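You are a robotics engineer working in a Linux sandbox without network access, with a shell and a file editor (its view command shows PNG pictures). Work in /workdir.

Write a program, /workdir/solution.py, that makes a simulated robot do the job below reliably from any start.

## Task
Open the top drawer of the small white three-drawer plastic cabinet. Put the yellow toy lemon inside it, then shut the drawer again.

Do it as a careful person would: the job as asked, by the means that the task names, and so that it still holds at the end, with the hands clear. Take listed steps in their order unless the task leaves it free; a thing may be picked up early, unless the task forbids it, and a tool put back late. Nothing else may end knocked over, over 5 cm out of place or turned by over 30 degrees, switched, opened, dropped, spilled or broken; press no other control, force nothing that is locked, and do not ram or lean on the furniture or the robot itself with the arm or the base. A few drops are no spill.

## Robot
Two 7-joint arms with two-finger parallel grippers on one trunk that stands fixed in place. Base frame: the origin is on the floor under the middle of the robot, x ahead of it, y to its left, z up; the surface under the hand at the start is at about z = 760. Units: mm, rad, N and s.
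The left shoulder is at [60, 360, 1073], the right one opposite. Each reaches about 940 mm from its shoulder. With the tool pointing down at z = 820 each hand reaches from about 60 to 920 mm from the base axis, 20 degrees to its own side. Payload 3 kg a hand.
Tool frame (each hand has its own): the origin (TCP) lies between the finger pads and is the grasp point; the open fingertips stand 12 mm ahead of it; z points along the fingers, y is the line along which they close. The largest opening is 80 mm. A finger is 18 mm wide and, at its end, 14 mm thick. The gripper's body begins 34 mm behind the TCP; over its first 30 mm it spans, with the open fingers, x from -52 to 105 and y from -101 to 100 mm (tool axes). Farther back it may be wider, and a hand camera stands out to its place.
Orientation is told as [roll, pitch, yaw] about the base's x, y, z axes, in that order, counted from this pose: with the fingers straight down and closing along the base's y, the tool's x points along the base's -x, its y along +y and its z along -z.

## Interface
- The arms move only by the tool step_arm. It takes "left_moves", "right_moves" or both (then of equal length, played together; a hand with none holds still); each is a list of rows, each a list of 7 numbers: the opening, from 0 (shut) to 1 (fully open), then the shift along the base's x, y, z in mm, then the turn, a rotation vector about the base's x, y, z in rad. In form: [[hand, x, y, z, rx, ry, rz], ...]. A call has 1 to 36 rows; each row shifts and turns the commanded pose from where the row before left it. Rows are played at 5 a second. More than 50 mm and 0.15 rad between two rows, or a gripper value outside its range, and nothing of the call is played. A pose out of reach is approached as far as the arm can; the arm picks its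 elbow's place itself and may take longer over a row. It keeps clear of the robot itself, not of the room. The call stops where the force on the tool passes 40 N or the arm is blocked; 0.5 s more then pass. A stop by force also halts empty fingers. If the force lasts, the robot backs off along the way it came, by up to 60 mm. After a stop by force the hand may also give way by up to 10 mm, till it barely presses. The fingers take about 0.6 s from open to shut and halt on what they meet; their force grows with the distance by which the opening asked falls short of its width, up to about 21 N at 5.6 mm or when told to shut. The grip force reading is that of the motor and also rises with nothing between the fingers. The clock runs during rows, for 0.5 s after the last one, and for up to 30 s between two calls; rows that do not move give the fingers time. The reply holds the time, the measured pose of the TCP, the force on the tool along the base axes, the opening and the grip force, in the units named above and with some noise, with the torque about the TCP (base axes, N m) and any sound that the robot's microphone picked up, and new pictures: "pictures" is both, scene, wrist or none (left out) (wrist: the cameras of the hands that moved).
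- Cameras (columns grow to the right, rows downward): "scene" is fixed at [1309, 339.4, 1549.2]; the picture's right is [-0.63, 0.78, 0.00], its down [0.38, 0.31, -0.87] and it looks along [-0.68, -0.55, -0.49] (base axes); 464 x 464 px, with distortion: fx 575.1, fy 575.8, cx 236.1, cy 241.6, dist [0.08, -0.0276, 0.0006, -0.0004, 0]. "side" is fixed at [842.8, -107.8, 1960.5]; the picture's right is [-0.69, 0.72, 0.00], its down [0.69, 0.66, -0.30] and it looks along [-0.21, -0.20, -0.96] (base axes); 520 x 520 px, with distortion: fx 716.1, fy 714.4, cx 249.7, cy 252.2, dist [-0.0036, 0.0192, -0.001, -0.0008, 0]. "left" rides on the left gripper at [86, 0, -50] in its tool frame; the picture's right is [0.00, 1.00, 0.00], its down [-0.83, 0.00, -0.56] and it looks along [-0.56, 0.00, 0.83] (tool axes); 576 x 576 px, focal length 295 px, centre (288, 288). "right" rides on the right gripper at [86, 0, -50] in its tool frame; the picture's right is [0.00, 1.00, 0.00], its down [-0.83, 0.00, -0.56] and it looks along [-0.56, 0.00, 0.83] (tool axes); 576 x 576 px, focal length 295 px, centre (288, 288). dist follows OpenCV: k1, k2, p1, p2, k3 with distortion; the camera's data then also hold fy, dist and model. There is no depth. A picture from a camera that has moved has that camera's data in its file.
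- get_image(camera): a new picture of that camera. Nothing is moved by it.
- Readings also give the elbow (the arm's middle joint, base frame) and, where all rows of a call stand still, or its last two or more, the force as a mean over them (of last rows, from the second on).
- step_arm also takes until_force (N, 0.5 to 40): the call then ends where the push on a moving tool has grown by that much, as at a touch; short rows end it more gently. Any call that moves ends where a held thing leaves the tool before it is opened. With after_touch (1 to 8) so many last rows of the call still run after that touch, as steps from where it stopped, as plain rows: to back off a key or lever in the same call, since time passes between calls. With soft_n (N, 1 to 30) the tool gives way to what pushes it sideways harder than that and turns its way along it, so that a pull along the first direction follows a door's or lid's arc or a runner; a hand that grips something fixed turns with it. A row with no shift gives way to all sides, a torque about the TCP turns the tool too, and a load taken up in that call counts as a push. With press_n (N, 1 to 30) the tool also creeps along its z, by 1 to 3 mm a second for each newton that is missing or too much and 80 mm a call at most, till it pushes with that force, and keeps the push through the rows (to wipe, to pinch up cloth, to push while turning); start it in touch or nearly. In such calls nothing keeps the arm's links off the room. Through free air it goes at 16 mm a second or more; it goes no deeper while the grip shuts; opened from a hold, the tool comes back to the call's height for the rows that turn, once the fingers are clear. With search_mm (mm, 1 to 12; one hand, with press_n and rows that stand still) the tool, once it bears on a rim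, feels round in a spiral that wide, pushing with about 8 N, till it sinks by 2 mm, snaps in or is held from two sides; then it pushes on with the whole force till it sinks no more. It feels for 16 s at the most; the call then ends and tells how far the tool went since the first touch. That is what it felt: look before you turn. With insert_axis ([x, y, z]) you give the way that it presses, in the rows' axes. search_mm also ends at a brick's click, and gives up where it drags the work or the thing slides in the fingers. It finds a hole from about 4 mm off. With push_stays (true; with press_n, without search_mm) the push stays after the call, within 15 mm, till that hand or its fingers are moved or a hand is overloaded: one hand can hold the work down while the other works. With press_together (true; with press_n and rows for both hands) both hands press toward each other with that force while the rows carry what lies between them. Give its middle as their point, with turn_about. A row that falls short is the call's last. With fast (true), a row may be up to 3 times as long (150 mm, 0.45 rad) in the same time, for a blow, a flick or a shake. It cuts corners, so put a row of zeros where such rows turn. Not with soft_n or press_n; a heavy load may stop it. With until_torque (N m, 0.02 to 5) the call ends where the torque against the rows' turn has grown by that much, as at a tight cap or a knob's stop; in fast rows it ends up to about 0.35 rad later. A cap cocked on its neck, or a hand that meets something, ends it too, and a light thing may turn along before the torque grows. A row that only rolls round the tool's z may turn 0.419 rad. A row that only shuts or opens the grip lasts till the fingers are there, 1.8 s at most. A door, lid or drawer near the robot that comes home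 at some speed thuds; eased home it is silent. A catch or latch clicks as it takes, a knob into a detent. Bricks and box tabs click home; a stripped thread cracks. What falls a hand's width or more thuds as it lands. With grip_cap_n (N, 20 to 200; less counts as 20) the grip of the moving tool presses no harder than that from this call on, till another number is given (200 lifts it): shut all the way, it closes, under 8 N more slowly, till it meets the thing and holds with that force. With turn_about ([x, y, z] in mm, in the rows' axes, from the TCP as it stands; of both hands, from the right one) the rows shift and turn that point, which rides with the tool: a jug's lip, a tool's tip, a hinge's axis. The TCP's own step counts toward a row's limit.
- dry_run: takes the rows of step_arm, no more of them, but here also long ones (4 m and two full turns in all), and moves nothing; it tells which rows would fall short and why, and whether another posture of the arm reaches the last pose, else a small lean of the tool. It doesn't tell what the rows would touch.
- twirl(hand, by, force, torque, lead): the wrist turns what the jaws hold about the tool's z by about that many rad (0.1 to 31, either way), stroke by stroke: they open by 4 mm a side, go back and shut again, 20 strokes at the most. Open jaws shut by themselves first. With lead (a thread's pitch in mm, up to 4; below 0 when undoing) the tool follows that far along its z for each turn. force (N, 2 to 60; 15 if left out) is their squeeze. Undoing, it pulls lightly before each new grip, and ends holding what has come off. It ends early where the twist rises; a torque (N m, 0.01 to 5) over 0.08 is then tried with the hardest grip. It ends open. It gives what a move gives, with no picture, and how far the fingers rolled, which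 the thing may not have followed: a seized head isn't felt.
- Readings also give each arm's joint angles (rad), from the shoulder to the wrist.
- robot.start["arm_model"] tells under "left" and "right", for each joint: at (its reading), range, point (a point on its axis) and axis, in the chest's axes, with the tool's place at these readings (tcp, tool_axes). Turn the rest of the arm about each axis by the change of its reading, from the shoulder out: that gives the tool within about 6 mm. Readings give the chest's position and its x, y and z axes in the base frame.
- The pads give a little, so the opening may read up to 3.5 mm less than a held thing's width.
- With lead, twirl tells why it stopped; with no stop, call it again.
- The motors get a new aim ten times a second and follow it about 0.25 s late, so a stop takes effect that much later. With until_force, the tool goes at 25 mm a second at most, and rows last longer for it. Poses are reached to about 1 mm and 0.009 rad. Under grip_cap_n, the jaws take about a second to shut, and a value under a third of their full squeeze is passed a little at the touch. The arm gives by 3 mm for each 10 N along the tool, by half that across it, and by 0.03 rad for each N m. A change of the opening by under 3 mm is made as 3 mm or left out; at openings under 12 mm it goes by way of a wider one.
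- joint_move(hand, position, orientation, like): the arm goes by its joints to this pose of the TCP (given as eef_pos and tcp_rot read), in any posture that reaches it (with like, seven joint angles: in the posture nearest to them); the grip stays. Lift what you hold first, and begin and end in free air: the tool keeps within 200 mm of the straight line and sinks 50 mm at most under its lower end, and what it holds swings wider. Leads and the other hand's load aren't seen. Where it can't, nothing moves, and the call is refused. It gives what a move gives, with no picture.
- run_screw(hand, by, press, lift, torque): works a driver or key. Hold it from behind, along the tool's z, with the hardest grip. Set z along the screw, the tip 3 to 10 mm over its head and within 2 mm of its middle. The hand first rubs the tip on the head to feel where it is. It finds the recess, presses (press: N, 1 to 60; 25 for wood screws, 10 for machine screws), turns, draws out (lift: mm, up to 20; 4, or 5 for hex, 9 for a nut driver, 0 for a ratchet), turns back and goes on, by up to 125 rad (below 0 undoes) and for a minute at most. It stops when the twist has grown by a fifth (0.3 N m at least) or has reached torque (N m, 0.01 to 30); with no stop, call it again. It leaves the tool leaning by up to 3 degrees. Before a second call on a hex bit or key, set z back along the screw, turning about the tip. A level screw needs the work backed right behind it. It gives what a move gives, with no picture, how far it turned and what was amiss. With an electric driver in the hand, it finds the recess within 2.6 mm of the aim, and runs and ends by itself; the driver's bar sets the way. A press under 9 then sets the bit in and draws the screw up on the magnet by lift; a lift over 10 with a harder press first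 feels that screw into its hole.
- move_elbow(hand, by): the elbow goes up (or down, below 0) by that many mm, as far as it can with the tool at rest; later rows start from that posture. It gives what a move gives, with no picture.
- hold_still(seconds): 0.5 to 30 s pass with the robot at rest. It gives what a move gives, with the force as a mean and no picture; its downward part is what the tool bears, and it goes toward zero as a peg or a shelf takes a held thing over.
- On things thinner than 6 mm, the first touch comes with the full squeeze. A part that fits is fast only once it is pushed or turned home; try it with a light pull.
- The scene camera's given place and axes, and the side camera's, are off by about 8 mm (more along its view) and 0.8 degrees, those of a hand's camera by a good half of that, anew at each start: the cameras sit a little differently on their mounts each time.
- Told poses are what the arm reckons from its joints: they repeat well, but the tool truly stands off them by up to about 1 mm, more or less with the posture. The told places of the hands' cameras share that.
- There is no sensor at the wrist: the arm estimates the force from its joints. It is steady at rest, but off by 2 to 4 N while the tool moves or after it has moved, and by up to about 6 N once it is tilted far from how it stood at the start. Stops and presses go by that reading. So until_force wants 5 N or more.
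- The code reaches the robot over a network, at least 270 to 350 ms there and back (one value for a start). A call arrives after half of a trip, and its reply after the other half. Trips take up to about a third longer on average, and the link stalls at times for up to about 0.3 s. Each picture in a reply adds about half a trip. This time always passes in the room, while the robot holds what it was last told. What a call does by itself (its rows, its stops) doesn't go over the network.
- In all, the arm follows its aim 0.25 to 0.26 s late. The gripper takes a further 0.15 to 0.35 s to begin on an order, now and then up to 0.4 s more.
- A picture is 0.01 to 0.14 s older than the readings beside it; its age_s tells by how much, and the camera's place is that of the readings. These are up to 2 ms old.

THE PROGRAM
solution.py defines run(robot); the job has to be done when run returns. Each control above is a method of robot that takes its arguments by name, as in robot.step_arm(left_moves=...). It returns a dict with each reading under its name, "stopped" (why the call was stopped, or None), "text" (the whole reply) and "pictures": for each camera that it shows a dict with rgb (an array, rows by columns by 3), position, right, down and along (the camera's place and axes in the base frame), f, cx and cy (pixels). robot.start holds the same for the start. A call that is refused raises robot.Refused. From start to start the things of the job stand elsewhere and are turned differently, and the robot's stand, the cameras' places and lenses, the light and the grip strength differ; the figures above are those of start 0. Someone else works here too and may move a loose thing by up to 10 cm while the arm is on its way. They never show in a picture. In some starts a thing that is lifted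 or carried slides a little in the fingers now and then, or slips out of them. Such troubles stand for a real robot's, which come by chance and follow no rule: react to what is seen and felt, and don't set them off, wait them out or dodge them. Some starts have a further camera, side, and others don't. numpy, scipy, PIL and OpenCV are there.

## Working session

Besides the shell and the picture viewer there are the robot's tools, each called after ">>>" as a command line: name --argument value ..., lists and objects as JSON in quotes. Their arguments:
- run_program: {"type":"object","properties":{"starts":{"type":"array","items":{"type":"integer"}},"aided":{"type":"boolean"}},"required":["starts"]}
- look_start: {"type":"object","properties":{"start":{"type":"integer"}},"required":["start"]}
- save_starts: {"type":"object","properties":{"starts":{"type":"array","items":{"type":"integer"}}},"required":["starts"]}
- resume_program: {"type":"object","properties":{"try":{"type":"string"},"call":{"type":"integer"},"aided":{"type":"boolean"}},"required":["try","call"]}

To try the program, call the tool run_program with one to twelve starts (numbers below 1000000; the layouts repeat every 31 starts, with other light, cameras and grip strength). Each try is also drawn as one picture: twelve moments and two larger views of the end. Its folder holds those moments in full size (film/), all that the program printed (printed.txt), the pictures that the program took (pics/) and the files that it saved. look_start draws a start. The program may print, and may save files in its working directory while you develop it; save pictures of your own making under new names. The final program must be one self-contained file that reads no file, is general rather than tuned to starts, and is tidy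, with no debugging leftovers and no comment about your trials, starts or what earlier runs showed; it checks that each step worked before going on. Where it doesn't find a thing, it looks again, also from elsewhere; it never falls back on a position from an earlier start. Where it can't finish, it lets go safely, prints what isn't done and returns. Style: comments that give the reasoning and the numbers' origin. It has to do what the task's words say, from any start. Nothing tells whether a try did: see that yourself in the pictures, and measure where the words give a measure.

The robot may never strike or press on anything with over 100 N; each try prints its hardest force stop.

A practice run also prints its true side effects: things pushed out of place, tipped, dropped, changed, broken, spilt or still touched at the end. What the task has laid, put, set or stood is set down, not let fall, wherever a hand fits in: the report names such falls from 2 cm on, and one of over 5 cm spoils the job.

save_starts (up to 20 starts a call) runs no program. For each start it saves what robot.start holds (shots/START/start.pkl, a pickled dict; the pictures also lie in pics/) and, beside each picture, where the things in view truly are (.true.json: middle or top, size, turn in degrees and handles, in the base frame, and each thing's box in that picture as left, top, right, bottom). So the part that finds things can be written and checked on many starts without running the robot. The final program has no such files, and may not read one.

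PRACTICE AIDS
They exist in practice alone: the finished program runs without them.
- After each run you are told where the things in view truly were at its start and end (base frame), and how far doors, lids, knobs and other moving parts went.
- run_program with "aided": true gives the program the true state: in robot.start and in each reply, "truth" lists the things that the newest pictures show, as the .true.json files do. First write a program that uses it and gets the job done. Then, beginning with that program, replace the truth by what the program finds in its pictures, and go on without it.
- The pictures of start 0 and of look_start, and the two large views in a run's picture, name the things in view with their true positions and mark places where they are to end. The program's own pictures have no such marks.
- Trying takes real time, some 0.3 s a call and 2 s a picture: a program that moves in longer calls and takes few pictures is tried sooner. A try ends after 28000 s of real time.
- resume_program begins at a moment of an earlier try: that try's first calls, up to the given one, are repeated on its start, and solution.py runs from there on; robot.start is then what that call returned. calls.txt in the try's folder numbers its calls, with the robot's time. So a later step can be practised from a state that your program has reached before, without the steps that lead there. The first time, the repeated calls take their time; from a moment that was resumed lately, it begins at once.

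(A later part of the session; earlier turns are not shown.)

```bash
cd /workdir && cat src/p3_cab.py
```

```text
# ---------------------------------------------------------------------------------- the cabinet

OUTLINE, RAIL, LOWER_HANDLE, TOP_HANDLE, RIM = range(5)     # the last two slide with the top drawer


def cabinet_edges():
    """Points on the edges at which the white plastic ends against something darker, in the
    cabinet's frame. A rounded edge is given by its axis and radius, so that its outline can be
    worked out for any camera. Returns points, tangents, radii, outward hints and kinds."""
    parts = []

    def add(u, v, z, radius, outward, kind):
        points = np.column_stack(np.broadcast_arrays(u, v, z)).astype(float)
        tangents = np.gradient(points, axis=0)
        tangents /= np.linalg.norm(tangents, axis=1, keepdims=True)
        count = len(points)
        parts.append((points, tangents, np.full(count, radius),
                      np.broadcast_to(outward, (count, 3)), np.full(count, kind)))

    across = np.linspace(-108, 108, 19)
    bow = 6.5 * (across / 115) ** 2                 # the front bulges by 6.5 mm
    add(152.3 - bow, across, -7.9, 7.9, [1, 0, 1], OUTLINE)                 # lid: front, back
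    add(-155.6, across, -7.9, 7.9, [-1, 0, 1], OUTLINE)
    for side in (1, -1):
        add(np.linspace(-135, 130, 19), side * 128.6, -7.9, 7.9, [0, side, 1], OUTLINE)
        for u in (136.5, -150.4):                                           # corner posts
            add(u, side * 121.0, np.linspace(-22, -240, 19), 14.3, [np.sign(u), side, 0], OUTLINE)
        add(np.linspace(-30, 135, 15), side * 118.0, RIM_Z, 0.0, [0, side, 0], RIM)
        add(153.5, side * np.linspace(60, 100, 5), RIM_Z, 0.0, [1, 0, 0], RIM)
    for z in (-93.7, -174.4):                                               # rails between the drawers
        add(157.3 - bow, across, z, 0.0, [1, 0, -1], RAIL)
    arc = np.linspace(-1, 1, 15)
    for z, kind in ((-20.6, TOP_HANDLE), (-99.9, LOWER_HANDLE), (-179.2, LOWER_HANDLE)):
        add(178.1 - 12.3 * arc ** 2 - 4.1 * arc ** 4, 42 * arc, z, 3.0, [1, 0, -1], kind)
    return [np.concatenate(column) for column in zip(*parts)]


class Cabinet:
    """Where the cabinet stands and how far its top drawer is out.

    `state` is x, y, z, yaw, the drawer's slide, the glare, and the six mounting errors of the right
    hand's camera. These reach 9 mm and 1 degree, more than the handle forgives, and come out of
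    the same fit because the hand turns a good deal between the pictures. The glare is by how many
    pixels the handles look too large where they are overexposed; the two lower ones tell it."""

    POINTS, TANGENTS, RADII, OUTWARD, KINDS = cabinet_edges()
    ON_HANDLE = np.isin(KINDS, (LOWER_HANDLE, TOP_HANDLE))
    # What a fit may change. From above, the height can hardly be told from the camera's mount.
    STAND, STAND_AND_SLIDE = [0, 1, 3], [0, 1, 3, 4, 5]
    ALL_BUT_HEIGHT, EVERYTHING = [0, 1, *range(3, 12)], list(range(12))

    def __init__(self, state):
        self.state = np.array(state, float)

    yaw = property(lambda self: self.state[3])
    slide = property(lambda self: self.state[4])
    glare = property(lambda self: self.state[5])
    mount = property(lambda self: self.state[6:])
    out = property(lambda self: heading(self.yaw))

    def to_base(self, points):
        return np.asarray(points, float) @ turn(UP * self.yaw).T + self.state[:3]

    def to_local(self, points):
        return (points - self.state[:3]) @ turn(UP * self.yaw)

    @classmethod
    def find(cls, views, known=None):
        """The cabinet from scratch, or None; of a known one the height, the slide and the camera's
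        mount are kept.

        A spot belongs to its footprint if the upright column over it looks white from foot to lid
        in all views. The cabinet's rectangle is matched to that; then each of its sides is tried
        as the front, and the edges of the handles decide."""
        xs, ys = span(300, 1500, 10), span(-900, 600, 10)
        columns = grid(xs, ys, TABLE_Z + span(40, LID_HEIGHT, 30)).reshape(len(xs), len(ys), -1, 3)
        white, seen = True, False
        for view in views:
            mask = cv2.dilate(view.mask("white"), np.ones((7, 7), np.uint8))    # bridges the seams
            visible = view.shows(columns)
            white &= (view.shows(columns, mask) | ~visible).all(axis=2)
            seen |= visible.all(axis=2)
        footprint = (white & seen).astype(np.float32)
        offsets = grid(span(-250, 250, 10), span(-250, 250, 10), [0])
        matches = []
        for yaw in np.arange(0, np.pi, 3 * DEG):
            beyond = (abs(offsets @ turn(UP * yaw))[:, :2] - [HALF_DEPTH, HALF_WIDTH]).max(axis=1)
            kernel = (1.0 * (beyond < 0) - ((beyond >= 0) & (beyond < 40))) / np.sum(beyond < 0)
            score = cv2.filter2D(footprint, -1, kernel.reshape(51, 51), borderType=cv2.BORDER_CONSTANT)
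            i, j = np.unravel_index(score.argmax(), score.shape)
            matches.append((score[i, j], xs[i], ys[j], yaw))
        _, x, y, yaw = max(matches)
        state = np.r_[0, 0, TABLE_Z + LID_HEIGHT, np.zeros(9)] if known is None else known.state
        best, best_share = None, 0.5
        for front in yaw + np.arange(4) * np.pi / 2:
            cabinet = cls(np.r_[x, y, state[2], front, state[4:]])
            cabinet.fit(views, cls.STAND, (24, 16, 10, 6), [OUTLINE])
            cabinet.fit(views, cls.STAND if known else cls.ALL_BUT_HEIGHT, (8, 5, 3), [OUTLINE, RAIL, LOWER_HANDLE])
            share = min(cabinet.agreement(views, kind) for kind in (OUTLINE, LOWER_HANDLE))
            if share > best_share and np.linalg.norm(cabinet.mount[:3]) < 25:   # five times the usual error
                best, best_share = cabinet, share
        for view in views:
            view.remount(state[6:] if best is None else best.mount)
        return best

    def outline(self, view):
        """The edge points as this camera sees them, with their tangents and outward normals."""
        axes = turn(UP * self.yaw)
        points = self.to_base(self.POINTS + np.outer(self.KINDS >= TOP_HANDLE, [self.slide, 0, 0]))
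        tangents = self.TANGENTS @ axes.T
        normals = np.cross(tangents, points - view.position)
        normals /= np.linalg.norm(normals, axis=1, keepdims=True)
        normals *= np.sign(np.sum(normals * (self.OUTWARD @ axes.T), axis=1, keepdims=True))
        pixel = np.linalg.norm(points - view.position, axis=1) / view.focal[0]
        radii = self.RADII + self.glare * pixel * self.ON_HANDLE
        return points + normals * radii[:, None], tangents, normals

    def match(self, view, reach):
        """Look for each edge within `reach` pixels across it. Returns which are expected in this
        view, the pixels where they are predicted, the directions searched, how far along these
        they lie, and their contrast (0 where none was found)."""
        points, tangents, normals = self.outline(view)
        pixels = view.project(points)
        along = view.project(points + tangents) - pixels
        along /= np.linalg.norm(along, axis=1, keepdims=True) + 1e-9
        across = along[:, ::-1] * [-1, 1]
        across *= np.sign(np.sum(across * (view.project(points + normals) - pixels), axis=1))[:, None]

        # Outline edges count only on the silhouette, those of the front only from before and above,
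        # none through the milky drawer, and its rim only where that stands out of the cabinet.
        camera, local = self.to_local(view.position), self.to_local(points)
        on_body = pierces(camera, local, (-159, -130, -255), (146, 130, -4))
        on_drawer = pierces(camera, local, (146, -DRAWER_HALF_WIDTH, FLOOR_Z),
                            (146 + self.slide, DRAWER_HALF_WIDTH, RIM_Z))
        sight = camera - local
        from_above = (sight[:, 2] > 0.15 * np.linalg.norm(sight, axis=1)) & (camera[0] > HANDLE_U)
        expected = np.where(self.KINDS == OUTLINE, ~on_body, from_above)
        expected &= np.where(self.KINDS >= TOP_HANDLE, (self.KINDS != RIM) | (local[:, 0] > 175), ~on_drawer)
        for side in (1, -1):
            expected &= view.read(view.usable, pixels + side * (reach + 2) * across) > 0

        # The blue channel has the most contrast between white plastic and wood.
        steps = np.arange(-reach - 4, reach + 4.1, 0.5)
        line = pixels[:, None] + across[:, None] * steps[:, None]
        profile = sum(view.read(view.colour[..., 2], line + k * along[:, None], 1) for k in (-1.5, 0, 1.5)) / 3
        # A handle's rounded rim shows as two edges some 3 pixels apart; they are blurred into one.
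        profile[self.ON_HANDLE] = ndimage.gaussian_filter1d(profile[self.ON_HANDLE], 3.5, mode="nearest") * 2
        fall, steps = profile[:, 6:-8] - profile[:, 8:-6], steps[7:-7]
        each, last = np.arange(len(points)), len(steps) - 2
        peak = np.clip(np.argmax(fall * np.exp(-0.5 * (steps / reach) ** 2), axis=1), 1, last)
        for _ in range(2):      # the weighting favours near edges but must not shift them
            here = fall[each, peak]
            peak = np.clip(peak + (fall[each, peak + 1] > here) - (fall[each, peak - 1] > here), 1, last)
        before, top, after = (fall[each, peak + k] for k in (-1, 0, 1))
        found = expected & (top > 3) & (top >= before) & (top >= after)     # 3 is above the grain
        offsets = steps[peak] + 0.25 * (before - after) / np.minimum(before - 2 * top + after, -1e-6)
        return expected, pixels, across, np.where(found, offsets, 0.0), top * found

    def fit(self, views, free, reaches, kinds=range(5)):
        """Move the free parts of the state till the edges lie on the pictures, searching ever nearer."""
        def apply(values):
            self.state[free] = values
            for view in views:
                view.remount(self.mount)

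        def misfit(values, begin, targets):
            apply(values)
            errors = [np.sum((view.project(self.outline(view)[0]) - pixels) * across, axis=1)[used]
                      for view, (used, pixels, across) in zip(views, targets)]
            # The mount is expected within 5 mm and 0.008 rad, as the robot's description says, and
            # the glare within a pixel. A slight drag holds still what these edges don't tell.
            priors = np.r_[self.mount[:3] / 5, self.mount[3:] / 0.008, self.glare, (values - begin) / scales / 20]
            return np.concatenate(errors + [priors])

        scales = np.array([1, 1, 1, 0.005, 1, 1, 1, 1, 1, 0.003, 0.003, 0.003])[free]
        apply(self.state[free])
        for reach in reaches:
            begin, targets = self.state[free], []
            for view in views:
                _, pixels, across, offsets, contrast = self.match(view, reach)
                targets.append(((contrast > 0) & np.isin(self.KINDS, kinds),
                                pixels + across * offsets[:, None], across))
            apply(least_squares(misfit, begin, args=(begin, targets), loss="cauchy",
                                f_scale=reach / 5, x_scale=scales, max_nfev=25).x)

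    def agreement(self, views, *kinds):
        """The share of the expected edge points of these kinds that the pictures show within 1.5
        pixels; the blurred edge of a handle gets 2.5."""
        hits = total = 0
        for view in views:
            expected, _, _, offsets, contrast = self.match(view, 4)
            expected &= np.isin(self.KINDS, kinds)
            hits += np.sum(expected & (contrast > 0) & (abs(offsets) < 1.5 + self.ON_HANDLE))
            total += np.sum(expected)
        return hits / max(total, 10)

    def find_slide(self, views):
        """Try the top handle along the whole travel and keep the place where its edge shows best.
        Contrast is capped, so that a whole faint arc counts for more than a strong edge crossing it."""
        def evidence(slide):
            self.state[4] = slide
            return sum(np.minimum(self.match(view, 2)[4], 10)[self.KINDS == TOP_HANDLE].sum() for view in views)

        self.state[4] = max(span(0, 210, 2), key=evidence)

    def drawer_points(self, step, heights):
        """Points along the inner and outer faces of the top drawer's walls, where it stands out."""
        points = []
        for inset in (0, DRAWER_WALL):
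            front, side = DRAWER_FRONT + self.slide - inset, DRAWER_HALF_WIDTH - inset
            points += [grid([front], span(-side, side, step), heights),
                       grid(span(min(DRAWER_FRONT, front), front, step), (-side, side), heights)]
        return self.to_base(np.vstack(points))

    def obstacle(self):
        """Points on the surface of the cabinet, the top drawer and its handle."""
        us, vs = span(-HALF_DEPTH, HALF_DEPTH, 18), span(-HALF_WIDTH, HALF_WIDTH, 18)
        zs = span(-BODY_HEIGHT, 0, 18)
        front = DRAWER_FRONT + self.slide
        local = [grid(us, vs, [0]), grid(us, vs[[0, -1]], zs), grid([HALF_DEPTH], vs, zs),
                 grid(span(min(DRAWER_FRONT, front), front, 18), span(-110, 110, 18), [FLOOR_Z - 3]),
                 grid([front + 12, HANDLE_U + self.slide], span(-30, 30, 10), [RIM_Z])]
        return np.vstack([self.to_base(np.vstack(local)), self.drawer_points(15, span(FLOOR_Z, RIM_Z, 16))])
```

```bash
cd /workdir && cat src/p4_things.py
```

```text
# ---------------------------------------------------------------------------------- other things

def find_pole(views):
    """Spheres (x, y, z, radius) round the black camera stand on the table, or none.

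    It is the one spot with a round foot, 75 mm across, on bare table and a dark upright line over it."""
    xs, ys = span(150, 1000, 5), span(-800, 100, 5)
    feet = grid(xs, ys, [TABLE_Z])[:, None]
    circle = np.array([heading(angle) for angle in np.arange(12) * 30 * DEG])
    rod = feet + np.outer(span(20, 260, 20), UP)
    total, count = 0.0, 0
    for view in views:
        table, seen = view.mask("table"), view.shows(feet + 52 * circle).all(axis=1)
        dark = view.shows(rod, view.mask("dark")).sum(axis=1) / np.maximum(view.shows(rod).sum(axis=1), 6)
        total += (seen * dark * view.shows(feet + 52 * circle, table).mean(axis=1)
                  * view.shows(feet + 27 * circle, 1 - table).mean(axis=1))
        count += seen
    score = ndimage.uniform_filter((total / np.maximum(count, 1)).reshape(len(xs), len(ys)), 3)
    if score.max() < 0.55:      # the stand scores over 0.8, the table's edge 0.35
        return np.zeros((0, 4))
    i, j = np.unravel_index(score.argmax(), score.shape)
    # The rod's clamps are 40 mm across. The camera and its head, 410 to 530 mm up, are out of the
    # hand camera's view; they stay within 65 mm of the rod's line.
    rod = grid([xs[i]], [ys[j]], TABLE_Z + span(0, 440, 10), [20])
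    return np.vstack([rod, grid([xs[i]], [ys[j]], TABLE_Z + span(450, 500, 25), [65])])


def find_clutter(views, around, reach):
    """Points near a place that may be taken up by things on the table: those that no view shows
    as bare table (or lemon). It errs on the side of too much, behind and over things."""
    offsets = span(-reach, reach, 8)
    points = grid(around[0] + offsets, around[1] + offsets, TABLE_Z + span(8, 104, 12))
    taken, seen = np.ones(len(points), bool), np.zeros(len(points), bool)
    for view in views:
        if view.table is None:
            continue
        bare = cv2.morphologyEx(view.mask("table") | view.mask("yellow"), cv2.MORPH_CLOSE,
                                np.ones((5, 5), np.uint8))      # scratches are no things
        taken &= ~view.shows(points, bare)
        seen |= view.shows(points)
    # Things stand on the table: a point counts only if those under it do too.
    standing = np.logical_and.accumulate((taken & seen).reshape(len(offsets) ** 2, -1), axis=1)
    return points[standing.ravel()]


def patch_outlines(view, mask, usable):
    """For each patch of the mask, rays along that part of its outline which is in the usable picture."""
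    mask = cv2.morphologyEx(mask, cv2.MORPH_OPEN, np.ones((3, 3), np.uint8))
    inside = cv2.erode(usable, np.ones((5, 5), np.uint8), borderValue=0)
    outlines = []
    for contour in cv2.findContours(mask, cv2.RETR_EXTERNAL, cv2.CHAIN_APPROX_NONE)[0]:
        if cv2.contourArea(contour) < 60:   # a lemon 1.5 m away is larger than that
            continue
        pixels = contour[:, 0].astype(float)
        outward = pixels - pixels.mean(axis=0)      # the true outline is half a pixel farther out
        pixels += 0.5 * outward / (np.linalg.norm(outward, axis=1, keepdims=True) + 1e-9)
        own = view.read(inside, pixels) > 0
        if own.mean() > 0.3:
            outlines.append(view.rays(pixels[own][::max(1, own.sum() // 80)]))
    return outlines


def lemon_misfit(centre, axis, origin, rays):
    """By how many mm the rays miss grazing the lemon. Squeezing space along its axis makes it a ball."""
    squeeze = np.eye(3) - (1 - LEMON_RADIUS / LEMON_LONG) * np.outer(axis, axis)
    rays = rays @ squeeze
    distance = np.linalg.norm(np.cross(rays, squeeze @ (centre - origin)), axis=1)
    return distance / np.linalg.norm(rays, axis=1) - LEMON_RADIUS


def find_lemon(view, ground):
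    """Centre and yaw of the lemon lying on a surface at that height, or None.

    Each yellow patch is fitted as a lemon; its size in the picture must suit its distance, which
    rules out yellow lids and blocks, and a lemon that lies at another height."""
    best, best_error = None, 1.05
    for rays in patch_outlines(view, view.mask("yellow"), view.usable):
        middle, height = rays.mean(axis=0), ground + LEMON_RADIUS
        if middle[2] > -0.2:
            continue
        guess = view.position + middle * (height - view.position[2]) / middle[2]

        def misfit(values, rays=rays, height=height):
            return lemon_misfit(np.r_[values[:2], height], heading(values[2]), view.position, rays)

        fit = min((least_squares(misfit, np.r_[guess[:2], yaw], loss="soft_l1", x_scale=[1, 1, 0.1])
                   for yaw in (0.0, 1.0, 2.0)), key=lambda result: result.cost)
        # Allowed are 1 mm for the lemon's true shape and 0.6 pixels; errors are capped, so that a
        # third of its outline may be hidden. A small patch also fits along the lemon's rim, so
        # the patch's middle must be near the lemon's as well.
        allowed = 1 + 0.6 * np.linalg.norm(guess - view.position) / view.focal[0]
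        error = np.minimum(abs(fit.fun) / allowed, 2.5).mean()
        if error < best_error and np.linalg.norm(fit.x[:2] - guess[:2]) < 15:
            best, best_error = (np.r_[fit.x[:2], height], fit.x[2]), error
    return best


def held_lemon(view, pose):
    """The centre of the lemon between the fingers, in the tool frame; without a good fit it is
    taken to be as it was gripped. In the hand's shade it is told by having no blue in it."""
    red, green, blue = np.moveaxis(view.colour, 2, 0)
    mask = view.mask("yellow") | ((blue < 0.17 * red) & (green > 0.54 * red) & (red > 15))
    axes, gripped = tool_axes(pose), np.array([0.0, 0.0, GRIP_ABOVE_CENTRE])
    best, best_error = gripped, 2.0
    for rays in patch_outlines(view, mask, np.ones_like(mask)):
        fit = least_squares(lambda centre, rays=rays: lemon_misfit(pose[:3] + axes @ centre, axes[:, 0], view.position, rays),
                            gripped, loss="cauchy")
        error = np.median(abs(fit.fun))
        if error < best_error and np.linalg.norm(fit.x) < 30:   # farther out it could not be held
            best, best_error = fit.x, error
    return best
```

```bash
cd /workdir && cat src/p5_arm.py
```

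```text
# ---------------------------------------------------------------------------------- the arm

class ArmModel:
    """The right arm's chain and bulk, to rehearse a move before it is made."""

    # Spheres on the forearm, which bulges to one side: back from the wrist, sideways, radius.
    FOREARM = np.array([(320, 0, 60), (270, 0, 60), (220, 10, 58), (180, 52, 45),
                        (130, 82, 36), (70, 92, 36), (0, 82, 52), (0, 0, 52)], float)
    STRAIGHT_ELBOW = 0.467      # the fourth joint's reading with the arm stretched out

    def __init__(self, start):
        model = start["arm_model"]["right"]
        chest, origin = np.array(start["chest axes"], float).T, np.array(start["chest position"], float)
        self.at, self.range = np.array(model["at"], float), np.array(model["range"], float)
        self.range[3, 0] = self.STRAIGHT_ELBOW + 0.15
        self.points = np.array(model["point"]) @ chest.T + origin
        self.axes = np.array(model["axis"]) @ chest.T
        self.axes /= np.linalg.norm(self.axes, axis=1, keepdims=True)
        self.tcp = chest @ model["tcp"] + origin
        self.tool = Rotation.from_matrix(chest @ np.array(model["tool_axes"]).T).as_matrix()

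    def forward(self, joints):
        """TCP, tool axes, and each joint's point and axis."""
        rotation, shift, points, axes = np.eye(3), np.zeros(3), [], []
        for point, axis, step in zip(self.points, self.axes, turn(self.axes * (joints - self.at)[:, None])):
            points.append(rotation @ point + shift)
            axes.append(rotation @ axis)
            shift = shift + rotation @ (point - step @ point)
            rotation = rotation @ step
        return rotation @ self.tcp + shift, rotation @ self.tool, np.array(points), np.array(axes)

    def linearise(self, joints, pose):
        """The Jacobian and the way left to the pose, both in m and rad."""
        tcp, tool, points, axes = self.forward(joints)
        return (np.vstack([np.cross(axes, tcp - points).T / 1000, axes.T]),
                np.r_[(pose[:3] - tcp) / 1000, turn_between(tool, tool_axes(pose))])

    def follow(self, joints, pose):
        """The joints at a nearby pose, or None if it is out of reach. Like the real arm away from
        its limits, it takes the least joint motion."""
        for _ in range(4):
            jacobian, error = self.linearise(joints, pose)
            if np.linalg.norm(error) < 0.002:
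                return joints
            joints = joints + jacobian.T @ np.linalg.solve(jacobian @ jacobian.T + 1e-4 * np.eye(6), error)
        return None

    def swing(self, joints):
        """How far the elbow is swung from the top to the left, about the line from shoulder to wrist."""
        shoulder, elbow, wrist = self.forward(joints)[2][[1, 3, 4]]
        line = (wrist - shoulder) / np.linalg.norm(wrist - shoulder)
        left = np.cross(UP, line)
        return np.arctan2((elbow - shoulder) @ left, (elbow - shoulder) @ np.cross(line, left))

    def swung(self, joints, pose, angle):
        """The posture at the same pose with the elbow swung to that angle, or None."""
        for _ in range(25):
            left_to_go = angle - self.swing(joints)
            if abs(left_to_go) < DEG:
                return joints
            idle = np.linalg.svd(self.linearise(joints, pose)[0])[2][-1]    # moves the tool not at all
            rate = (self.swing(joints + 0.01 * idle) - self.swing(joints)) / 0.01
            joints = self.follow(joints + np.clip(left_to_go / rate, -0.15, 0.15) * idle, pose)
            if joints is None:
                break
        return None

    def joint_room(self, joints):
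        """How far the nearest joint is from its limit, in rad."""
        return min((joints - self.range[:, 0]).min(), (self.range[:, 1] - joints).min())

    def arm_gap(self, joints, obstacles):
        tcp, tool, points, axes = self.forward(joints)
        centres = np.vstack([points[1] + np.outer([0.4, 0.7], points[2] - points[1]),
                             points[3] + np.outer([-55, 0, 55], axes[3]),
                             points[4] + self.FOREARM[:, :2] @ [-axes[4], axes[5]],
                             tcp - np.outer([245, 207, 170, 130], tool[:, 2])])
        return sphere_gap(centres, np.r_[[62] * 5, self.FOREARM[:, 2], [50] * 4], obstacles)


def sphere_gap(centres, radii, obstacles):
    """The least distance from some spheres to the obstacles, which are spheres (x, y, z, radius) too."""
    return (cdist(obstacles[:, :3], centres) - radii - obstacles[:, 3:]).min(initial=np.inf)


def stretch(pose):
    """About how far the wrist is from the shoulder; the arm is straight at 719 mm. The wrist lies
    207 mm behind the TCP and 88 mm to the side that the forearm comes from."""
    axis = tool_axes(pose)[:, 2]
    line = pose[:3] - 207 * axis - SHOULDER
    return np.hypot(line @ axis, np.linalg.norm(np.cross(line, axis)) - 88)


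def hand_boxes(opening, loaded=False):
    """The hand as boxes (from, to) in the tool frame, after the robot's description: its body, the
    block on its back, the camera, the fingers (which thicken toward the root) and the lemon."""
    half = opening / 2
    boxes = [((-32, -102, -100), (32, 102, -34)), ((-52, -25, -80), (-32, 25, -34)),
             ((32, -25, -80), (105, 25, -34)),
             ((-9, half, -10), (9, half + 14, 12)), ((-9, -half - 14, -10), (9, -half, 12)),
             ((-11, half, -34), (11, half + 26, -10)), ((-11, -half - 26, -34), (11, -half, -10))]
    return np.array(boxes + [((-38, -26, -25), (38, 26, 32))] * loaded, float)


def hand_gap(pose, boxes, obstacles):
    """The least distance from the hand to spheres (x, y, z, radius), counted up to 60 mm."""
    local = (obstacles[:, :3] - pose[:3]) @ tool_axes(pose)
    near = np.linalg.norm(local, axis=1) - obstacles[:, 3] < 210
    beyond = np.maximum(boxes[:, 0, None] - local[near], local[near] - boxes[:, 1, None])
    distance = np.linalg.norm(np.maximum(beyond, 0), axis=2) + np.minimum(beyond.max(axis=2), 0)
    return (distance - obstacles[near, 3]).min(initial=60.0)


def hand_height(pose, boxes):
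    """How far the hand's lowest corner is over the table."""
    return pose[2] + (boxes * tool_axes(pose)[2]).min(axis=1).sum(axis=1).min() - TABLE_Z


def as_spheres(points):
    return np.column_stack([points, np.zeros(len(points))])


class Hand:
    """One hand: its latest readings, and moves given as poses."""

    def __init__(self, robot, side):
        self.robot, self.side, self.reply = robot, side, robot.start
        self.asked = self.opening

    def reading(self, name):
        return np.array(self.reply[f"{self.side}_{name}"], float)

    opening = property(lambda self: float(self.reading("opening")))
    joints = property(lambda self: self.reading("joint angles"))

    @property
    def pose(self):
        axes = Rotation.from_euler("xyz", self.reading("tcp_rot")).as_matrix() @ TOOL_DOWN
        return pose_from_axes(self.reading("eef_pos"), axes)

    def note(self, reply):
        self.reply = reply
        if reply["stopped"]:
            raise Stopped(reply["stopped"])

    def play(self, poses, **options):
        """Send the poses as rows. Each call is reckoned from the measured pose, so errors don't add up."""
        grip = min(1.0, self.asked / FULL_OPENING)
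        for first in range(0, len(poses), MAX_ROWS):
            part = poses[first:first + MAX_ROWS]
            rows = [np.r_[grip, after[:3] - before[:3], turn_between(tool_axes(before), tool_axes(after))].tolist()
                    for before, after in zip([self.pose] + part, part)]
            self.note(self.robot.step_arm(**{f"{self.side}_moves": rows}, **options))

    def move(self, way, step=40, **options):
        """Go through the waypoints at up to `step` mm a row; two still rows let the arm settle."""
        self.play(spread(self.pose, way, step, eased=True) + [way[-1]] * 2, **options)
        miss = np.linalg.norm(self.pose[:3] - way[-1][:3])
        if miss > 12:
            raise Setback(f"the {self.side} hand fell {miss:.0f} mm short of its goal")

    def change_posture(self, joints):
        self.note(self.robot.joint_move(hand=self.side, position=self.reading("eef_pos").tolist(),
                                        orientation=self.reading("tcp_rot").tolist(), like=joints.tolist()))

    def move_exactly(self, pose, step=15):
        """A move ends up to 3 mm off; a short second one takes that out."""
        self.move([pose], step)
        if np.linalg.norm(self.pose[:3] - pose[:3]) > 0.7:
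            self.move([pose], step)

    def set_opening(self, width):
        """Five rows cover the gripper's delay; the first lasts till the fingers are there."""
        self.asked = width
        self.play([self.pose] * 5)

    def look(self):
        return View(self.robot.get_image(camera=self.side)["pictures"][self.side], self.opening)
```

```bash
cd /workdir && cat src/p6_job.py; cat dev/dbg.py
```

```text
# ---------------------------------------------------------------------------------- the job

# High over the table, where nothing stands: one pose that looks at its near part and others that
# look at its far part from different sides.
HOME = make_pose([430, -120, 1250], -15 * DEG)
LOOKOUTS = [make_pose(position, azimuth * DEG, 25 * DEG, azimuth * DEG) for position, azimuth in
            (([600, -190, 1280], -10), ([680, -30, 1260], -40), ([560, -60, 1330], -25), ([620, -120, 1300], 15))]
LEFT_ASIDE = make_pose([400, 400, 1250], -35 * DEG)

HANDLE_OPENING = 36.0       # 14 mm to spare over and under the handle, clear of the next drawer
LEMON_OPENING = 72.0        # 10 mm to spare on each side
RELEASE_OPENING = 63.0      # 6 mm on each side; wider, the fingers need more of the drawer
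HOVER = 130.0               # over the lemon: the fingers are then above all the small things


Route = namedtuple("Route", "cost risk posture way")


class Job:
    def __init__(self, robot):
        self.robot = robot
        self.left, self.hand = Hand(robot, "left"), Hand(robot, "right")
        self.arm = ArmModel(robot.start)
        self.pole = np.zeros((0, 4))
        self.bumps = np.zeros((0, 3))   # where the TCP was when the arm met something unforeseen
        self.cabinet = None
        self.cabinet_views = []     # those taken since the cabinet was last touched
        self.calibrated = False     # once it is touched, its height and the camera's mount stay fixed
        self.table_views = []       # the latest looks at the lemon's surroundings
        self.lemon_hint = None      # where the lemon was last seen or lost

    # ---- moving and looking

    @property
    def holds_lemon(self):
        """The pads give, so the 51 mm lemon reads a few mm less; empty fingers shut right up."""
        return self.hand.asked == 0 and 40 < self.hand.opening < 72

    def obstacles(self):
        return np.vstack([self.pole, as_spheres(np.zeros((0, 3)) if self.cabinet is None else self.cabinet.obstacle())])

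    def rehearse(self, posture, way, obstacles, boxes, limit):
        """The risk of taking that posture and then that way, and its length in steps of 25 mm.

        The risk grows steeply for each step nearer than 40 mm to anything; a joint's room counts as
        200 mm a rad. It is infinite if the move can't be made or costs more than `limit`."""
        def risk_at(joints, pose):
            room = min(self.arm.arm_gap(joints, obstacles), hand_gap(pose, boxes, obstacles),
                       200 * self.arm.joint_room(joints))
            return (max(0.0, 40 - room) / 10) ** 3 if room > 2 else np.inf

        joints, poses = self.hand.joints, spread(self.hand.pose, way, 25)
        risk, length = 0.0, len(poses)
        if cdist(self.bumps, np.array(poses)[:, :3]).min(initial=np.inf) < 40:
            return np.inf, length
        if posture is not None:
            risk = sum(risk_at(between, pose_from_axes(*self.arm.forward(between)[:2]))
                       for between in np.linspace(joints, posture, 5))
            joints, length = posture, length + 8
        for pose in poses:
            before, joints = joints, self.arm.follow(joints, pose)
            # A joint that has to race marks a singular posture, where the real arm may act otherwise.
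            if joints is None or abs(joints - before).max() > 0.3 or risk + length > limit:
                return np.inf, length
            risk += risk_at(joints, pose)
        # The elbow wanders from move to move; it is kept near the top, a little toward the middle.
        # The third joint is kept from winding up, which would end with the shoulder flipped over.
        risk += (max(0.0, abs(self.arm.swing(joints) - 8 * DEG) - 12 * DEG) / (4 * DEG)) ** 2
        return risk + 25 * max(0.0, abs(joints[2]) - 0.6) ** 2, length

    def plan_route(self, goal, then=(), limit=np.inf):
        """The best of a few routes to a pose in free air, or None: straight, rising first or sinking
        last, over the cabinet, or by way of the free middle of the table. If none is easy, they are
        tried with the elbow swung first. `then` are poses to follow, which must be possible too."""
        here, obstacles = self.hand.pose, self.obstacles()
        boxes = hand_boxes(self.hand.opening, self.holds_lemon)
        level = max(here[2], goal[2])
        over = max(level, TABLE_Z + LID_HEIGHT + 90)
        middle = np.r_[HOME[0] + 80, HOME[1], over, (here[3:] + goal[3:]) / 2]
        detours = [[], [raised(here, level), raised(goal, level)], [raised(here, over), raised(goal, over)],
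                   [np.r_[middle[:2], here[2:]], np.r_[middle[:2], goal[2:]]],
                   [raised(here, over), middle, raised(goal, over)]]
        ways = [[pose for pose in detour if not (np.allclose(pose, here) or np.allclose(pose, goal))] + [goal]
                for detour in detours]
        best = None
        for angle in (None, 8 * DEG, 0.0, 24 * DEG):
            posture = None if angle is None else self.arm.swung(self.hand.joints, here, angle)
            if angle is not None and posture is None:
                continue
            for way in ways:
                risk, length = self.rehearse(posture, way + list(then), obstacles, boxes, limit)
                if risk + length < limit:
                    best, limit = Route(risk + length, risk, posture, way), risk + length
                    if risk < 5:
                        return best
        return best

    def take(self, route, step=40):
        """Follow a route. If the arm meets something, it goes back 100 mm and shuns that place."""
        hand, loaded = self.hand, self.holds_lemon
        if route.posture is not None:
            hand.change_posture(route.posture)
        poses = [hand.pose] + spread(hand.pose, route.way, 10)
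        try:
            hand.move(route.way, step)
        except Stopped:
            if loaded == self.holds_lemon:
                reached = int(np.argmin([np.linalg.norm(pose - hand.pose) for pose in poses]))
                retreat = poses[reached::-1][:11]
                if np.linalg.norm(retreat[-1][:3] - hand.pose[:3]) > 50:
                    self.bumps = np.vstack([self.bumps, hand.pose[:3]])
                hand.play(retreat + retreat[-1:] * 2)
            raise

    def travel(self, goals):
        """Go to the first of these poses that is easy to reach, or else to the least risky one;
        says whether any could be reached."""
        best = None
        for goal in goals:
            if stretch(goal) < 700:
                best = self.plan_route(goal, limit=best.cost if best else np.inf) or best
            if best and best.risk < 10:
                break
        if best:
            self.take(best)
        return best is not None

    def back_off(self):
        """Leave a tight place, straight up or back along the fingers, whichever has more room."""
        here, obstacles = self.hand.pose, self.obstacles()
        boxes = hand_boxes(self.hand.opening)
        if hand_gap(here, boxes, obstacles) > 30 and hand_height(here, boxes) > 110:
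            return
        self.hand.move([max((shifted(here, 100 * UP), backed(here, 100)), key=lambda goal: sum(
            min(20.0, hand_gap(pose, boxes, obstacles)) for pose in spread(here, [goal], 10)))], step=15)

    def look(self):
        view = self.hand.look()
        if self.cabinet is not None:
            view.remount(self.cabinet.mount)
        return view

    # ---- finding the cabinet

    def survey(self):
        """Clear the view, then find the camera stand and the cabinet, and note where the lemon is."""
        views = [View(self.robot.start["pictures"]["right"], self.hand.opening)]
        self.left.move([LEFT_ASIDE])
        left_view = self.left.look()
        # Nothing is known of the room yet: the hand first draws in sideways toward the robot's middle.
        inward = self.hand.pose
        inward[1] = max(inward[1], HOME[1])
        self.hand.move([inward, HOME])
        views.append(self.look())
        self.pole = find_pole(views + [left_view])
        if not len(self.pole):
            self.hand.move([make_pose(HOME[:3], -50 * DEG)])
            self.pole = find_pole([self.look()])
        self.find_cabinet(views)
        # The camera's mount is known now, which makes the stand's place some 5 mm better.
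        self.pole = max(find_pole(views), self.pole, key=len)
        for view in views:
            lemon = find_lemon(view, TABLE_Z)
            if lemon is not None:
                self.lemon_hint = lemon[0]

    def find_cabinet(self, views):
        """Add views from the lookouts till the cabinet is found."""
        for number, pose in enumerate(LOOKOUTS):
            if self.travel([pose]):
                views.append(self.look())
            cabinet = Cabinet.find(views, self.cabinet) if number > 0 else None
            if cabinet is not None:
                self.cabinet, self.cabinet_views = cabinet, list(views)
                return
        raise Setback("the cabinet was not found")

    def refit(self, views, from_above):
        """Fit the cabinet with these new views; says whether they show it where the fit puts it.

        Views from above show the slide, level ones the height. A wide search can be drawn to the
        wrong edges and a narrow one can miss the right ones, so the better of both is kept."""
        free = (Cabinet.STAND_AND_SLIDE if self.calibrated
                else Cabinet.ALL_BUT_HEIGHT if from_above else Cabinet.EVERYTHING)
        everything, best, best_share = self.cabinet_views + views, None, 0.6
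        for reaches in ((6, 4), (20, 12, 8, 5)):
            cabinet = Cabinet(self.cabinet.state)
            cabinet.fit(everything, free, reaches, [OUTLINE])
            if from_above:
                cabinet.find_slide(views)
            cabinet.fit(everything, free, (5, 3, 3))
            share = cabinet.agreement(views, OUTLINE, RAIL, RIM)
            if share > best_share and (not from_above or cabinet.agreement(views, TOP_HANDLE, RIM) > 0.5):
                best, best_share = cabinet, share
        if best is not None:
            self.cabinet.state, self.cabinet_views = best.state, everything
            self.cabinet.state[4] = max(0.0, best.slide)
        for view in everything:
            view.remount(self.cabinet.mount)
        return best is not None

    def inspect(self):
        """Measure the cabinet and the drawer's slide from two sides above its front; returns the views."""
        for attempt in range(3):
            if attempt:
                self.find_cabinet([])
            cabinet, views = self.cabinet, []
            # With the drawer out, the camera aims inside it and stands farther off.
            target = cabinet.to_base([HANDLE_U + 0.65 * cabinet.slide, 0, HANDLE_Z])
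            for angle in (15, 45):
                if self.travel(viewpoint(target, cabinet.yaw + np.pi + (angle + aside + 7 * attempt) * DEG,
                                         slant * DEG, 270 + 0.25 * cabinet.slide)
                               for aside in (0, 10, 20) for slant in (40, 48)):
                    views.append(self.look())
            if views and self.refit(views, from_above=True):
                return views
        raise Setback("the cabinet and its top handle could not be measured")

    # ---- the drawer

    def handle_pose(self, slide):
        """Level fingers, one over and one under the handle. The TCP is 3 mm inside the handle's
        tip, which leaves the fingertips 3 mm short of the lid. The hand comes in up to 15 degrees
        from the shoulder's side, to save reach."""
        position = self.cabinet.to_base([HANDLE_U - 3 + slide, 0, HANDLE_Z])
        inward = self.cabinet.yaw + np.pi
        aslant = (bearing(position - SHOULDER) - inward + np.pi) % (2 * np.pi) - np.pi
        toward = inward + np.clip(aslant, -15 * DEG, 15 * DEG)
        return make_pose(position, toward + np.pi / 2, np.pi / 2, toward)

    def pinch_and_slide(self, goal):
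        cabinet, hand = self.cabinet, self.hand
        hand.set_opening(HANDLE_OPENING)
        route = self.plan_route(self.handle_pose(cabinet.slide + 90), [self.handle_pose(cabinet.slide + 50)])
        if route is None:
            raise Setback("there is no clear way to the handle")
        self.take(route)
        for distance in (35, 0):
            # Level looks from close by finish the calibration; later the drawer would hide too much.
            if not self.calibrated and not self.refit([self.look()], from_above=False):
                raise Setback("the cabinet is not where it was measured")
            hand.move_exactly(self.handle_pose(cabinet.slide + distance))
        self.cabinet_views, self.calibrated = [], True
        hand.set_opening(0)
        if not 3 < hand.opening < 11:
            raise Setback(f"the fingers shut to {hand.opening:.0f} mm, not on the 8 mm handle")
        # Eased at both ends and at most 40 mm/s. Shutting goes 3 mm past home, which the arm's
        # give and the pads take up.
        end = shifted(hand.pose, cabinet.out * (goal - cabinet.slide - (3 if goal == 0 else 0)))
        try:
            hand.move([end], step=8)
        finally:
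            cabinet.state[4] = np.clip(cabinet.to_local(hand.pose[:3])[0] - HANDLE_U + 3, 0, 210)
        hand.set_opening(HANDLE_OPENING)
        hand.move([shifted(hand.pose, 60 * cabinet.out)], step=15)

    def slide_drawer(self, goal):
        """Bring the top drawer to that slide and see that it is there."""
        for _ in range(4):
            try:
                self.pinch_and_slide(goal)
            except Setback as setback:
                print(f"Moving the drawer: {setback}.")
                self.hand.set_opening(HANDLE_OPENING)
                self.back_off()
            self.inspect()
            print(f"The top drawer is {self.cabinet.slide:.1f} mm out.")
            # The slide is measured to 2 mm. Open, it only has to leave room for the hand.
            if abs(self.cabinet.slide - goal) < (3 if goal == 0 else 12):
                return
        raise Setback("the drawer did not go where it should")

    # ---- the lemon

    def lemon_hints(self):
        """Places worth a look: the last known one, what the other cameras see, then the whole table."""
        if self.lemon_hint is not None:
            yield self.lemon_hint
        for name in self.robot.start["pictures"]:
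            if name != "right":
                picture = self.robot.get_image(camera=name)["pictures"][name]
                lemon = find_lemon(View(picture, self.left.opening if name == "left" else None), TABLE_Z)
                if lemon is not None:
                    yield lemon[0]
        yield self.cabinet.to_base([DRAWER_FRONT + 100, 0, -LID_HEIGHT])    # under the open drawer
        for x, y in ((550, -200), (700, -420), (350, -100), (550, 150), (850, 150)):
            yield np.array([x, y, TABLE_Z])

    def search_lemon(self):
        """The lemon on the table, seen at rest from two sides by the right hand's camera."""
        for hint in self.lemon_hints():
            self.table_views, last = [], None
            for angle in (-15, 25, -35, 5):
                azimuth = bearing(hint - SHOULDER)
                # What lies near the cabinet may be under the drawer and shows only from low down.
                hidden = abs(self.cabinet.to_local(hint)[:2] - [250, 0]).max() < 170
                if not self.travel(viewpoint(hint, azimuth + (angle + aside) * DEG, slant * DEG, distance)
                                   for slant, distance in (((55, 400), (62, 480)) if hidden else ((25, 380), (35, 450)))
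                                   for aside in (0, -25, 25, -50)):
                    continue
                self.table_views.append(self.look())
                lemon = find_lemon(self.table_views[-1], TABLE_Z)
                if lemon is None:
                    if last is None and len(self.table_views) > 1:
                        break
                    continue
                if last is not None and np.linalg.norm(lemon[0] - last[0]) < 12:
                    return lemon
                last = lemon
                self.lemon_hint = hint = lemon[0]
        raise Setback("the lemon was not found on the table")

    def plan_grasp(self, centre, yaw):
        """A grip across the lemon's waist and the way to the pose over it. Upright and square to
        the lemon is best; the hand turns or leans only to keep off the things round it."""
        obstacles, boxes = self.obstacles(), hand_boxes(LEMON_OPENING)
        clutter = as_spheres(find_clutter(self.table_views, centre, 170))
        options = []
        for side, askew in grid((0, np.pi), np.array([0, -12, 12, -24, 24]) * DEG):
            for lean, toward in [(0, 0), *grid(np.array([10, 20, 30, 42]) * DEG, np.arange(12) * 30 * DEG)]:
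                grasp = backed(make_pose(centre, yaw + side + askew, lean, yaw + askew + toward), GRIP_ABOVE_CENTRE)
                if hand_height(grasp, boxes) < 6 or hand_gap(grasp, boxes, obstacles) < 10 or stretch(grasp) > 710:
                    continue
                gap = min(hand_gap(backed(grasp, height), boxes, clutter) for height in (0, 20))
                tilt = abs(tool_axes(grasp)[2, 1])      # of the line between the pads
                cost = 0.8 * max(0.0, 14 - gap) ** 2 + 40 * lean + 100 * tilt + 400 * askew ** 2
                # A first guess at the room for wrist and forearm decides which are rehearsed first.
                wrist = backed(grasp, 207)[:3]
                limb = np.vstack([np.linspace(backed(grasp, 130)[:3], wrist, 3), np.linspace(wrist, SHOULDER, 8)])
                room = min(60.0, sphere_gap(limb, 55, obstacles), hand_gap(grasp, boxes, obstacles))
                options.append((cost + (60 - room) ** 2 / 25, cost, grasp))
        best, least = None, np.inf
        for number, (_, cost, grasp) in enumerate(sorted(options, key=lambda option: option[0])[:40]):
            if best is not None and number >= 8:
                break
            route = self.plan_route(backed(grasp, HOVER), [grasp], least - cost)
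            if route is not None:
                best, least = (grasp, route), cost + route.cost
        if best is None:
            raise OutOfReach("there is no clear way to the lemon")
        return best

    def pick_lemon(self):
        hand = self.hand
        hand.set_opening(LEMON_OPENING)
        centre, yaw = self.search_lemon()
        grasp, route = self.plan_grasp(centre, yaw)
        self.take(route)
        # Someone may move it meanwhile, so it is measured again on the way down; at 55 mm the
        # fingertips are still 20 mm over it.
        for height in (55, 0):
            lemon = find_lemon(self.look(), TABLE_Z)
            if lemon is not None:
                self.lemon_hint = lemon[0]
            if lemon is None or np.linalg.norm(lemon[0] - centre) > 12 or abs(np.sin(lemon[1] - yaw)) > 0.4:
                raise Setback("the lemon is no longer where it was")
            # Readings are up to 6 N off in motion, so a touch is taken as 10 N.
            hand.move([backed(shifted(grasp, lemon[0] - centre), height)], step=15, until_force=10)
        hand.set_opening(0)
        if not self.holds_lemon:
            raise Setback(f"the fingers shut to {hand.opening:.0f} mm, not on the lemon")
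        hand.move([backed(hand.pose, HOVER)], step=15)

    @staticmethod
    def resting_pose(spot, yaw, lean, toward, held):
        """The hand's pose at which the held lemon just touches a surface at that spot."""
        pose = make_pose(spot, yaw, lean, toward)
        return shifted(pose, UP * LEMON_RADIUS - tool_axes(pose) @ held)

    def plan_placing(self, held):
        """Where and how to set the lemon into the drawer, and the way to the pose over that.

        With the lemon on the drawer's floor the hand's body is about level with the rim, and the
        drawer is at the end of the arm's reach. So spot, yaw and lean are searched for the pose
        that leaves the least gap under the lemon while the hand keeps 3.5 mm from the drawer."""
        cabinet, boxes = self.cabinet, hand_boxes(RELEASE_OPENING)
        lid_edge = cabinet.to_base(grid([HALF_DEPTH], span(-HALF_WIDTH, HALF_WIDTH, 5), (-14, -7, 0)))
        walls = as_spheres(np.vstack([cabinet.drawer_points(5, [RIM_Z, RIM_Z - 25]), lid_edge]))
        options = []
        # 53 mm from a wall's outside leave the lemon 8 mm of room whichever way it points.
        for back, v, lean in grid(span(53, 113, 12), span(-66, 66, 11), np.array([0, 2.5, 5, 8, 12]) * DEG):
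            spot = cabinet.to_base([DRAWER_FRONT + cabinet.slide - back, v, FLOOR_Z])
            if stretch(make_pose(spot + 35 * UP, 0.0, lean, bearing(spot - SHOULDER))) > 710:
                continue
            for yaw in cabinet.yaw + np.arange(24) * 15 * DEG:
                setting = (spot, yaw, lean, bearing(spot - SHOULDER))
                pose, gap = self.resting_pose(*setting, held), 1.0      # under the lemon, so as not to press
                while gap < 17 and (room := hand_gap(shifted(pose, UP * gap), boxes, walls)) < 3.5:
                    gap += 4 - room
                if gap < 17:
                    # The fingers and the lemon, far from the arm's stiff parts, want some room too.
                    finger_room = min(10.0, hand_gap(pose, boxes[3:], walls))
                    options.append((gap + 0.5 * abs(pose[5] - 1) + 0.2 * abs(pose[5] - self.hand.pose[5])
                                    + max(0, stretch(pose) - 695) / 10 - 0.3 * finger_room, gap, setting))
        for _, gap, setting in sorted(options, key=lambda option: option[0])[:30]:
            pose = shifted(self.resting_pose(*setting, held), UP * gap)
            route = self.plan_route(self.over(pose, RIM_Z - FLOOR_Z + 35), [self.over(pose, 45)])
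            if route is not None:
                return setting, gap, route
        raise Setback("there is no clear way into the drawer")

    @staticmethod
    def over(pose, height):
        """A pose higher up, leaning outward by 1 degree for each 10 mm to make up for the reach."""
        return pose + np.r_[height * UP, height * 0.1 * DEG * heading(bearing(pose[:3] - SHOULDER))[:2], 0.0]

    def carry(self, route):
        try:
            self.take(route, step=25)
        finally:
            self.lemon_hint = np.r_[self.hand.pose[:2], TABLE_Z]    # where it falls if it slips out
        if not self.holds_lemon:
            raise Setback("the lemon has slipped out")

    def place_lemon(self):
        hand = self.hand
        held = held_lemon(self.look(), hand.pose)
        setting, gap, route = self.plan_placing(held)
        self.carry(route)
        # It may have slid in the fingers: then the hand stops that much higher. It goes down by
        # position, since even a light press on the open drawer would tip the cabinet.
        pose = shifted(self.resting_pose(*setting, held), UP * gap)
        pose = raised(pose, self.resting_pose(*setting, held_lemon(self.look(), hand.pose))[2] + 1)
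        self.cabinet_views = []
        hand.move_exactly(self.over(pose, 45))
        hand.move([pose], step=8)
        hand.set_opening(RELEASE_OPENING)
        hand.move([route.way[-1]], step=15)

    def lemon_in_drawer(self):
        """Whether some spot on the drawer's floor has a lemon's core over it that is yellow in
        both views; two views fix its height. The lemon may be seen through a milky wall."""
        views, cabinet = self.inspect(), self.cabinet
        spots = grid(span(DRAWER_FRONT - 40, DRAWER_FRONT + cabinet.slide - 30, 5), span(-90, 90, 5),
                     [FLOOR_Z + LEMON_RADIUS])
        cores = cabinet.to_base(spots[:, None] + 14 * np.vstack([np.eye(3), -np.eye(3)]))
        return np.all([view.shows(cores, view.mask("pale yellow")) for view in views], axis=(0, 2)).any()

    def put_on_table(self):
        """Set the held lemon down on the barest spot in easy reach before the shoulder."""
        hand = self.hand
        self.travel([HOME])
        middle = np.r_[HOME[0] + 80, HOME[1] - 80, TABLE_Z]
        things = np.vstack([self.obstacles(), as_spheres(find_clutter([self.look()], middle, 260))])
        boxes, held = hand_boxes(LEMON_OPENING, True), held_lemon(self.look(), hand.pose)
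        poses = [self.resting_pose(middle + offset, 0.0, 0.0, 0.0, held)
                 for offset in grid((0, -50, 50, -100), (0, 50, -50, 100, -100), [1])]
        for pose in sorted(poses, key=lambda pose: -hand_gap(pose, boxes, things)):
            route = self.plan_route(backed(pose, HOVER), [pose])
            if route is not None:
                self.carry(route)
                pose = self.resting_pose(np.r_[pose[:2], TABLE_Z + 1], 0.0, 0.0, 0.0, held_lemon(self.look(), hand.pose))
                hand.move([pose], step=12)
                hand.set_opening(LEMON_OPENING)
                hand.move([route.way[-1]], step=15)
                return
        raise Setback("there is no free spot for the lemon")

    def fetch_from_under_drawer(self):
        """The open drawer is in the way: shut it, lay the lemon in the open, and pull it out again."""
        self.slide_drawer(0)
        try:
            self.pick_lemon()
            self.put_on_table()
        except OutOfReach:
            raise
        except Setback as setback:
            print(f"Moving the lemon into the open: {setback}.")
            self.let_go()
        self.slide_drawer(PULL)

    def stow_lemon(self):
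        for _ in range(8):
            try:
                if not self.holds_lemon:
                    self.pick_lemon()
                self.place_lemon()
            except OutOfReach as setback:
                print(f"Fetching the lemon: {setback}.")
                self.fetch_from_under_drawer()
                continue
            except Setback as setback:
                print(f"Fetching the lemon: {setback}.")
                self.hand.set_opening(self.hand.asked)      # takes new readings
                if not self.holds_lemon:
                    self.hand.set_opening(RELEASE_OPENING if self.over_drawer() else LEMON_OPENING)
                self.back_off()
            if not self.holds_lemon and self.over_drawer() and self.lemon_in_drawer():
                print("The lemon lies in the drawer.")
                return
        raise Setback("the lemon is not in the drawer after eight attempts")

    def over_drawer(self):
        """Whether a lemon that leaves the hand here could end in the drawer."""
        u, v, z = self.cabinet.to_local(self.hand.pose[:3])
        return z > FLOOR_Z and u < DRAWER_FRONT + self.cabinet.slide + 60 and abs(v) < DRAWER_HALF_WIDTH + 60

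    # ---- the end

    def let_go(self):
        """Free the hand without dropping or dragging anything."""
        if self.holds_lemon:
            self.back_off()
            self.put_on_table()
        elif self.hand.asked == 0:
            self.hand.set_opening(HANDLE_OPENING)
        self.back_off()


def run(robot):
    job = Job(robot)
    steps = [("find the cabinet", lambda: (job.survey(), job.inspect())),
             ("open the top drawer", lambda: job.slide_drawer(PULL)),
             ("put the lemon into it", job.stow_lemon),
             ("shut the drawer", lambda: job.slide_drawer(0))]
    for number, (_, step) in enumerate(steps):
        try:
            step()
        except (Setback, robot.Refused) as reason:
            print(f"Giving up: {reason}. Not done: {', '.join(name for name, _ in steps[number:])}.")
            break
    else:
        print("Done: the lemon is in the top drawer and the drawer is shut.")
    try:
        job.let_go()
        job.travel([HOME])
    except (Setback, robot.Refused) as reason:
        print(f"The hand could not be drawn back: {reason}.")


# ======== development hooks
import time as _t
np.set_printoptions(precision=1,suppress=True,linewidth=220)
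_last={}
_log=None
def _p(*a,**k):
    global _log
    if _log is None: _log=open('dbg.txt','w')
    print(*a,**k,file=_log,flush=True)
def _truth(name):
    for t in _last.get('truth',[]):
        if t['name']==name: return t
def _wrap(cls,name,after):
    f=getattr(cls,name)
    def g(self,*a,**k):
        t=_t.process_time(); r=f(self,*a,**k); after(self,r,_t.process_time()-t,a); return r
    setattr(cls,name,g)
def _cab(j,r,t,a):
    c=j.cabinet; V=a[0]
    _p('  fit',c.state[:3],'%.2f'%(c.yaw/DEG),'s%.1f g%.1f'%(c.slide,c.glare),[round(100*c.agreement(V,k)) for k in range(5)],r)
_wrap(Job,'refit',_cab)
_wrap(Job,'survey',lambda j,r,t,a:_p('  survey',j.cabinet.state[:3],'pole',j.pole[:1,:2],'lemon',j.lemon_hint,'%.1fs'%t))
_wrap(Job,'plan_grasp',lambda j,r,t,a:_p('  grasp',r[0][:3],r[0][3:]/DEG,len(r[1].way),round(r[1].cost),'%.1fs'%t))
_wrap(Job,'plan_placing',lambda j,r,t,a:_p('  place',j.cabinet.to_local(r[0][0]),np.array(r[0][1:])/DEG,'gap %.1f'%r[1],len(r[2].way),round(r[2].cost),'%.1fs'%t))
_wrap(Hand,'set_opening',lambda h,r,t,a:_p('  t%.0f grip'%h.reply['time_s'],a[0],h.opening,h.pose[:3],h.reading('contact_force')))
_hl=held_lemon
def held_lemon(v,p):
    r=_hl(v,p); _p('  held',r); return r
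_fl=find_lemon
def find_lemon(v,g):
    r=_fl(v,g); _p(' L','-' if r is None else '%.1f,%.1f,%.0f,%.0f'%(*r[0],r[1]/DEG%180),end=';'); return r
_wrap(Hand,'change_posture',lambda h,r,t,a:_p('  t%.0f posture'%h.reply['time_s'],np.round(100*a[0]),'err',np.round(100*(h.joints-a[0]))))
```

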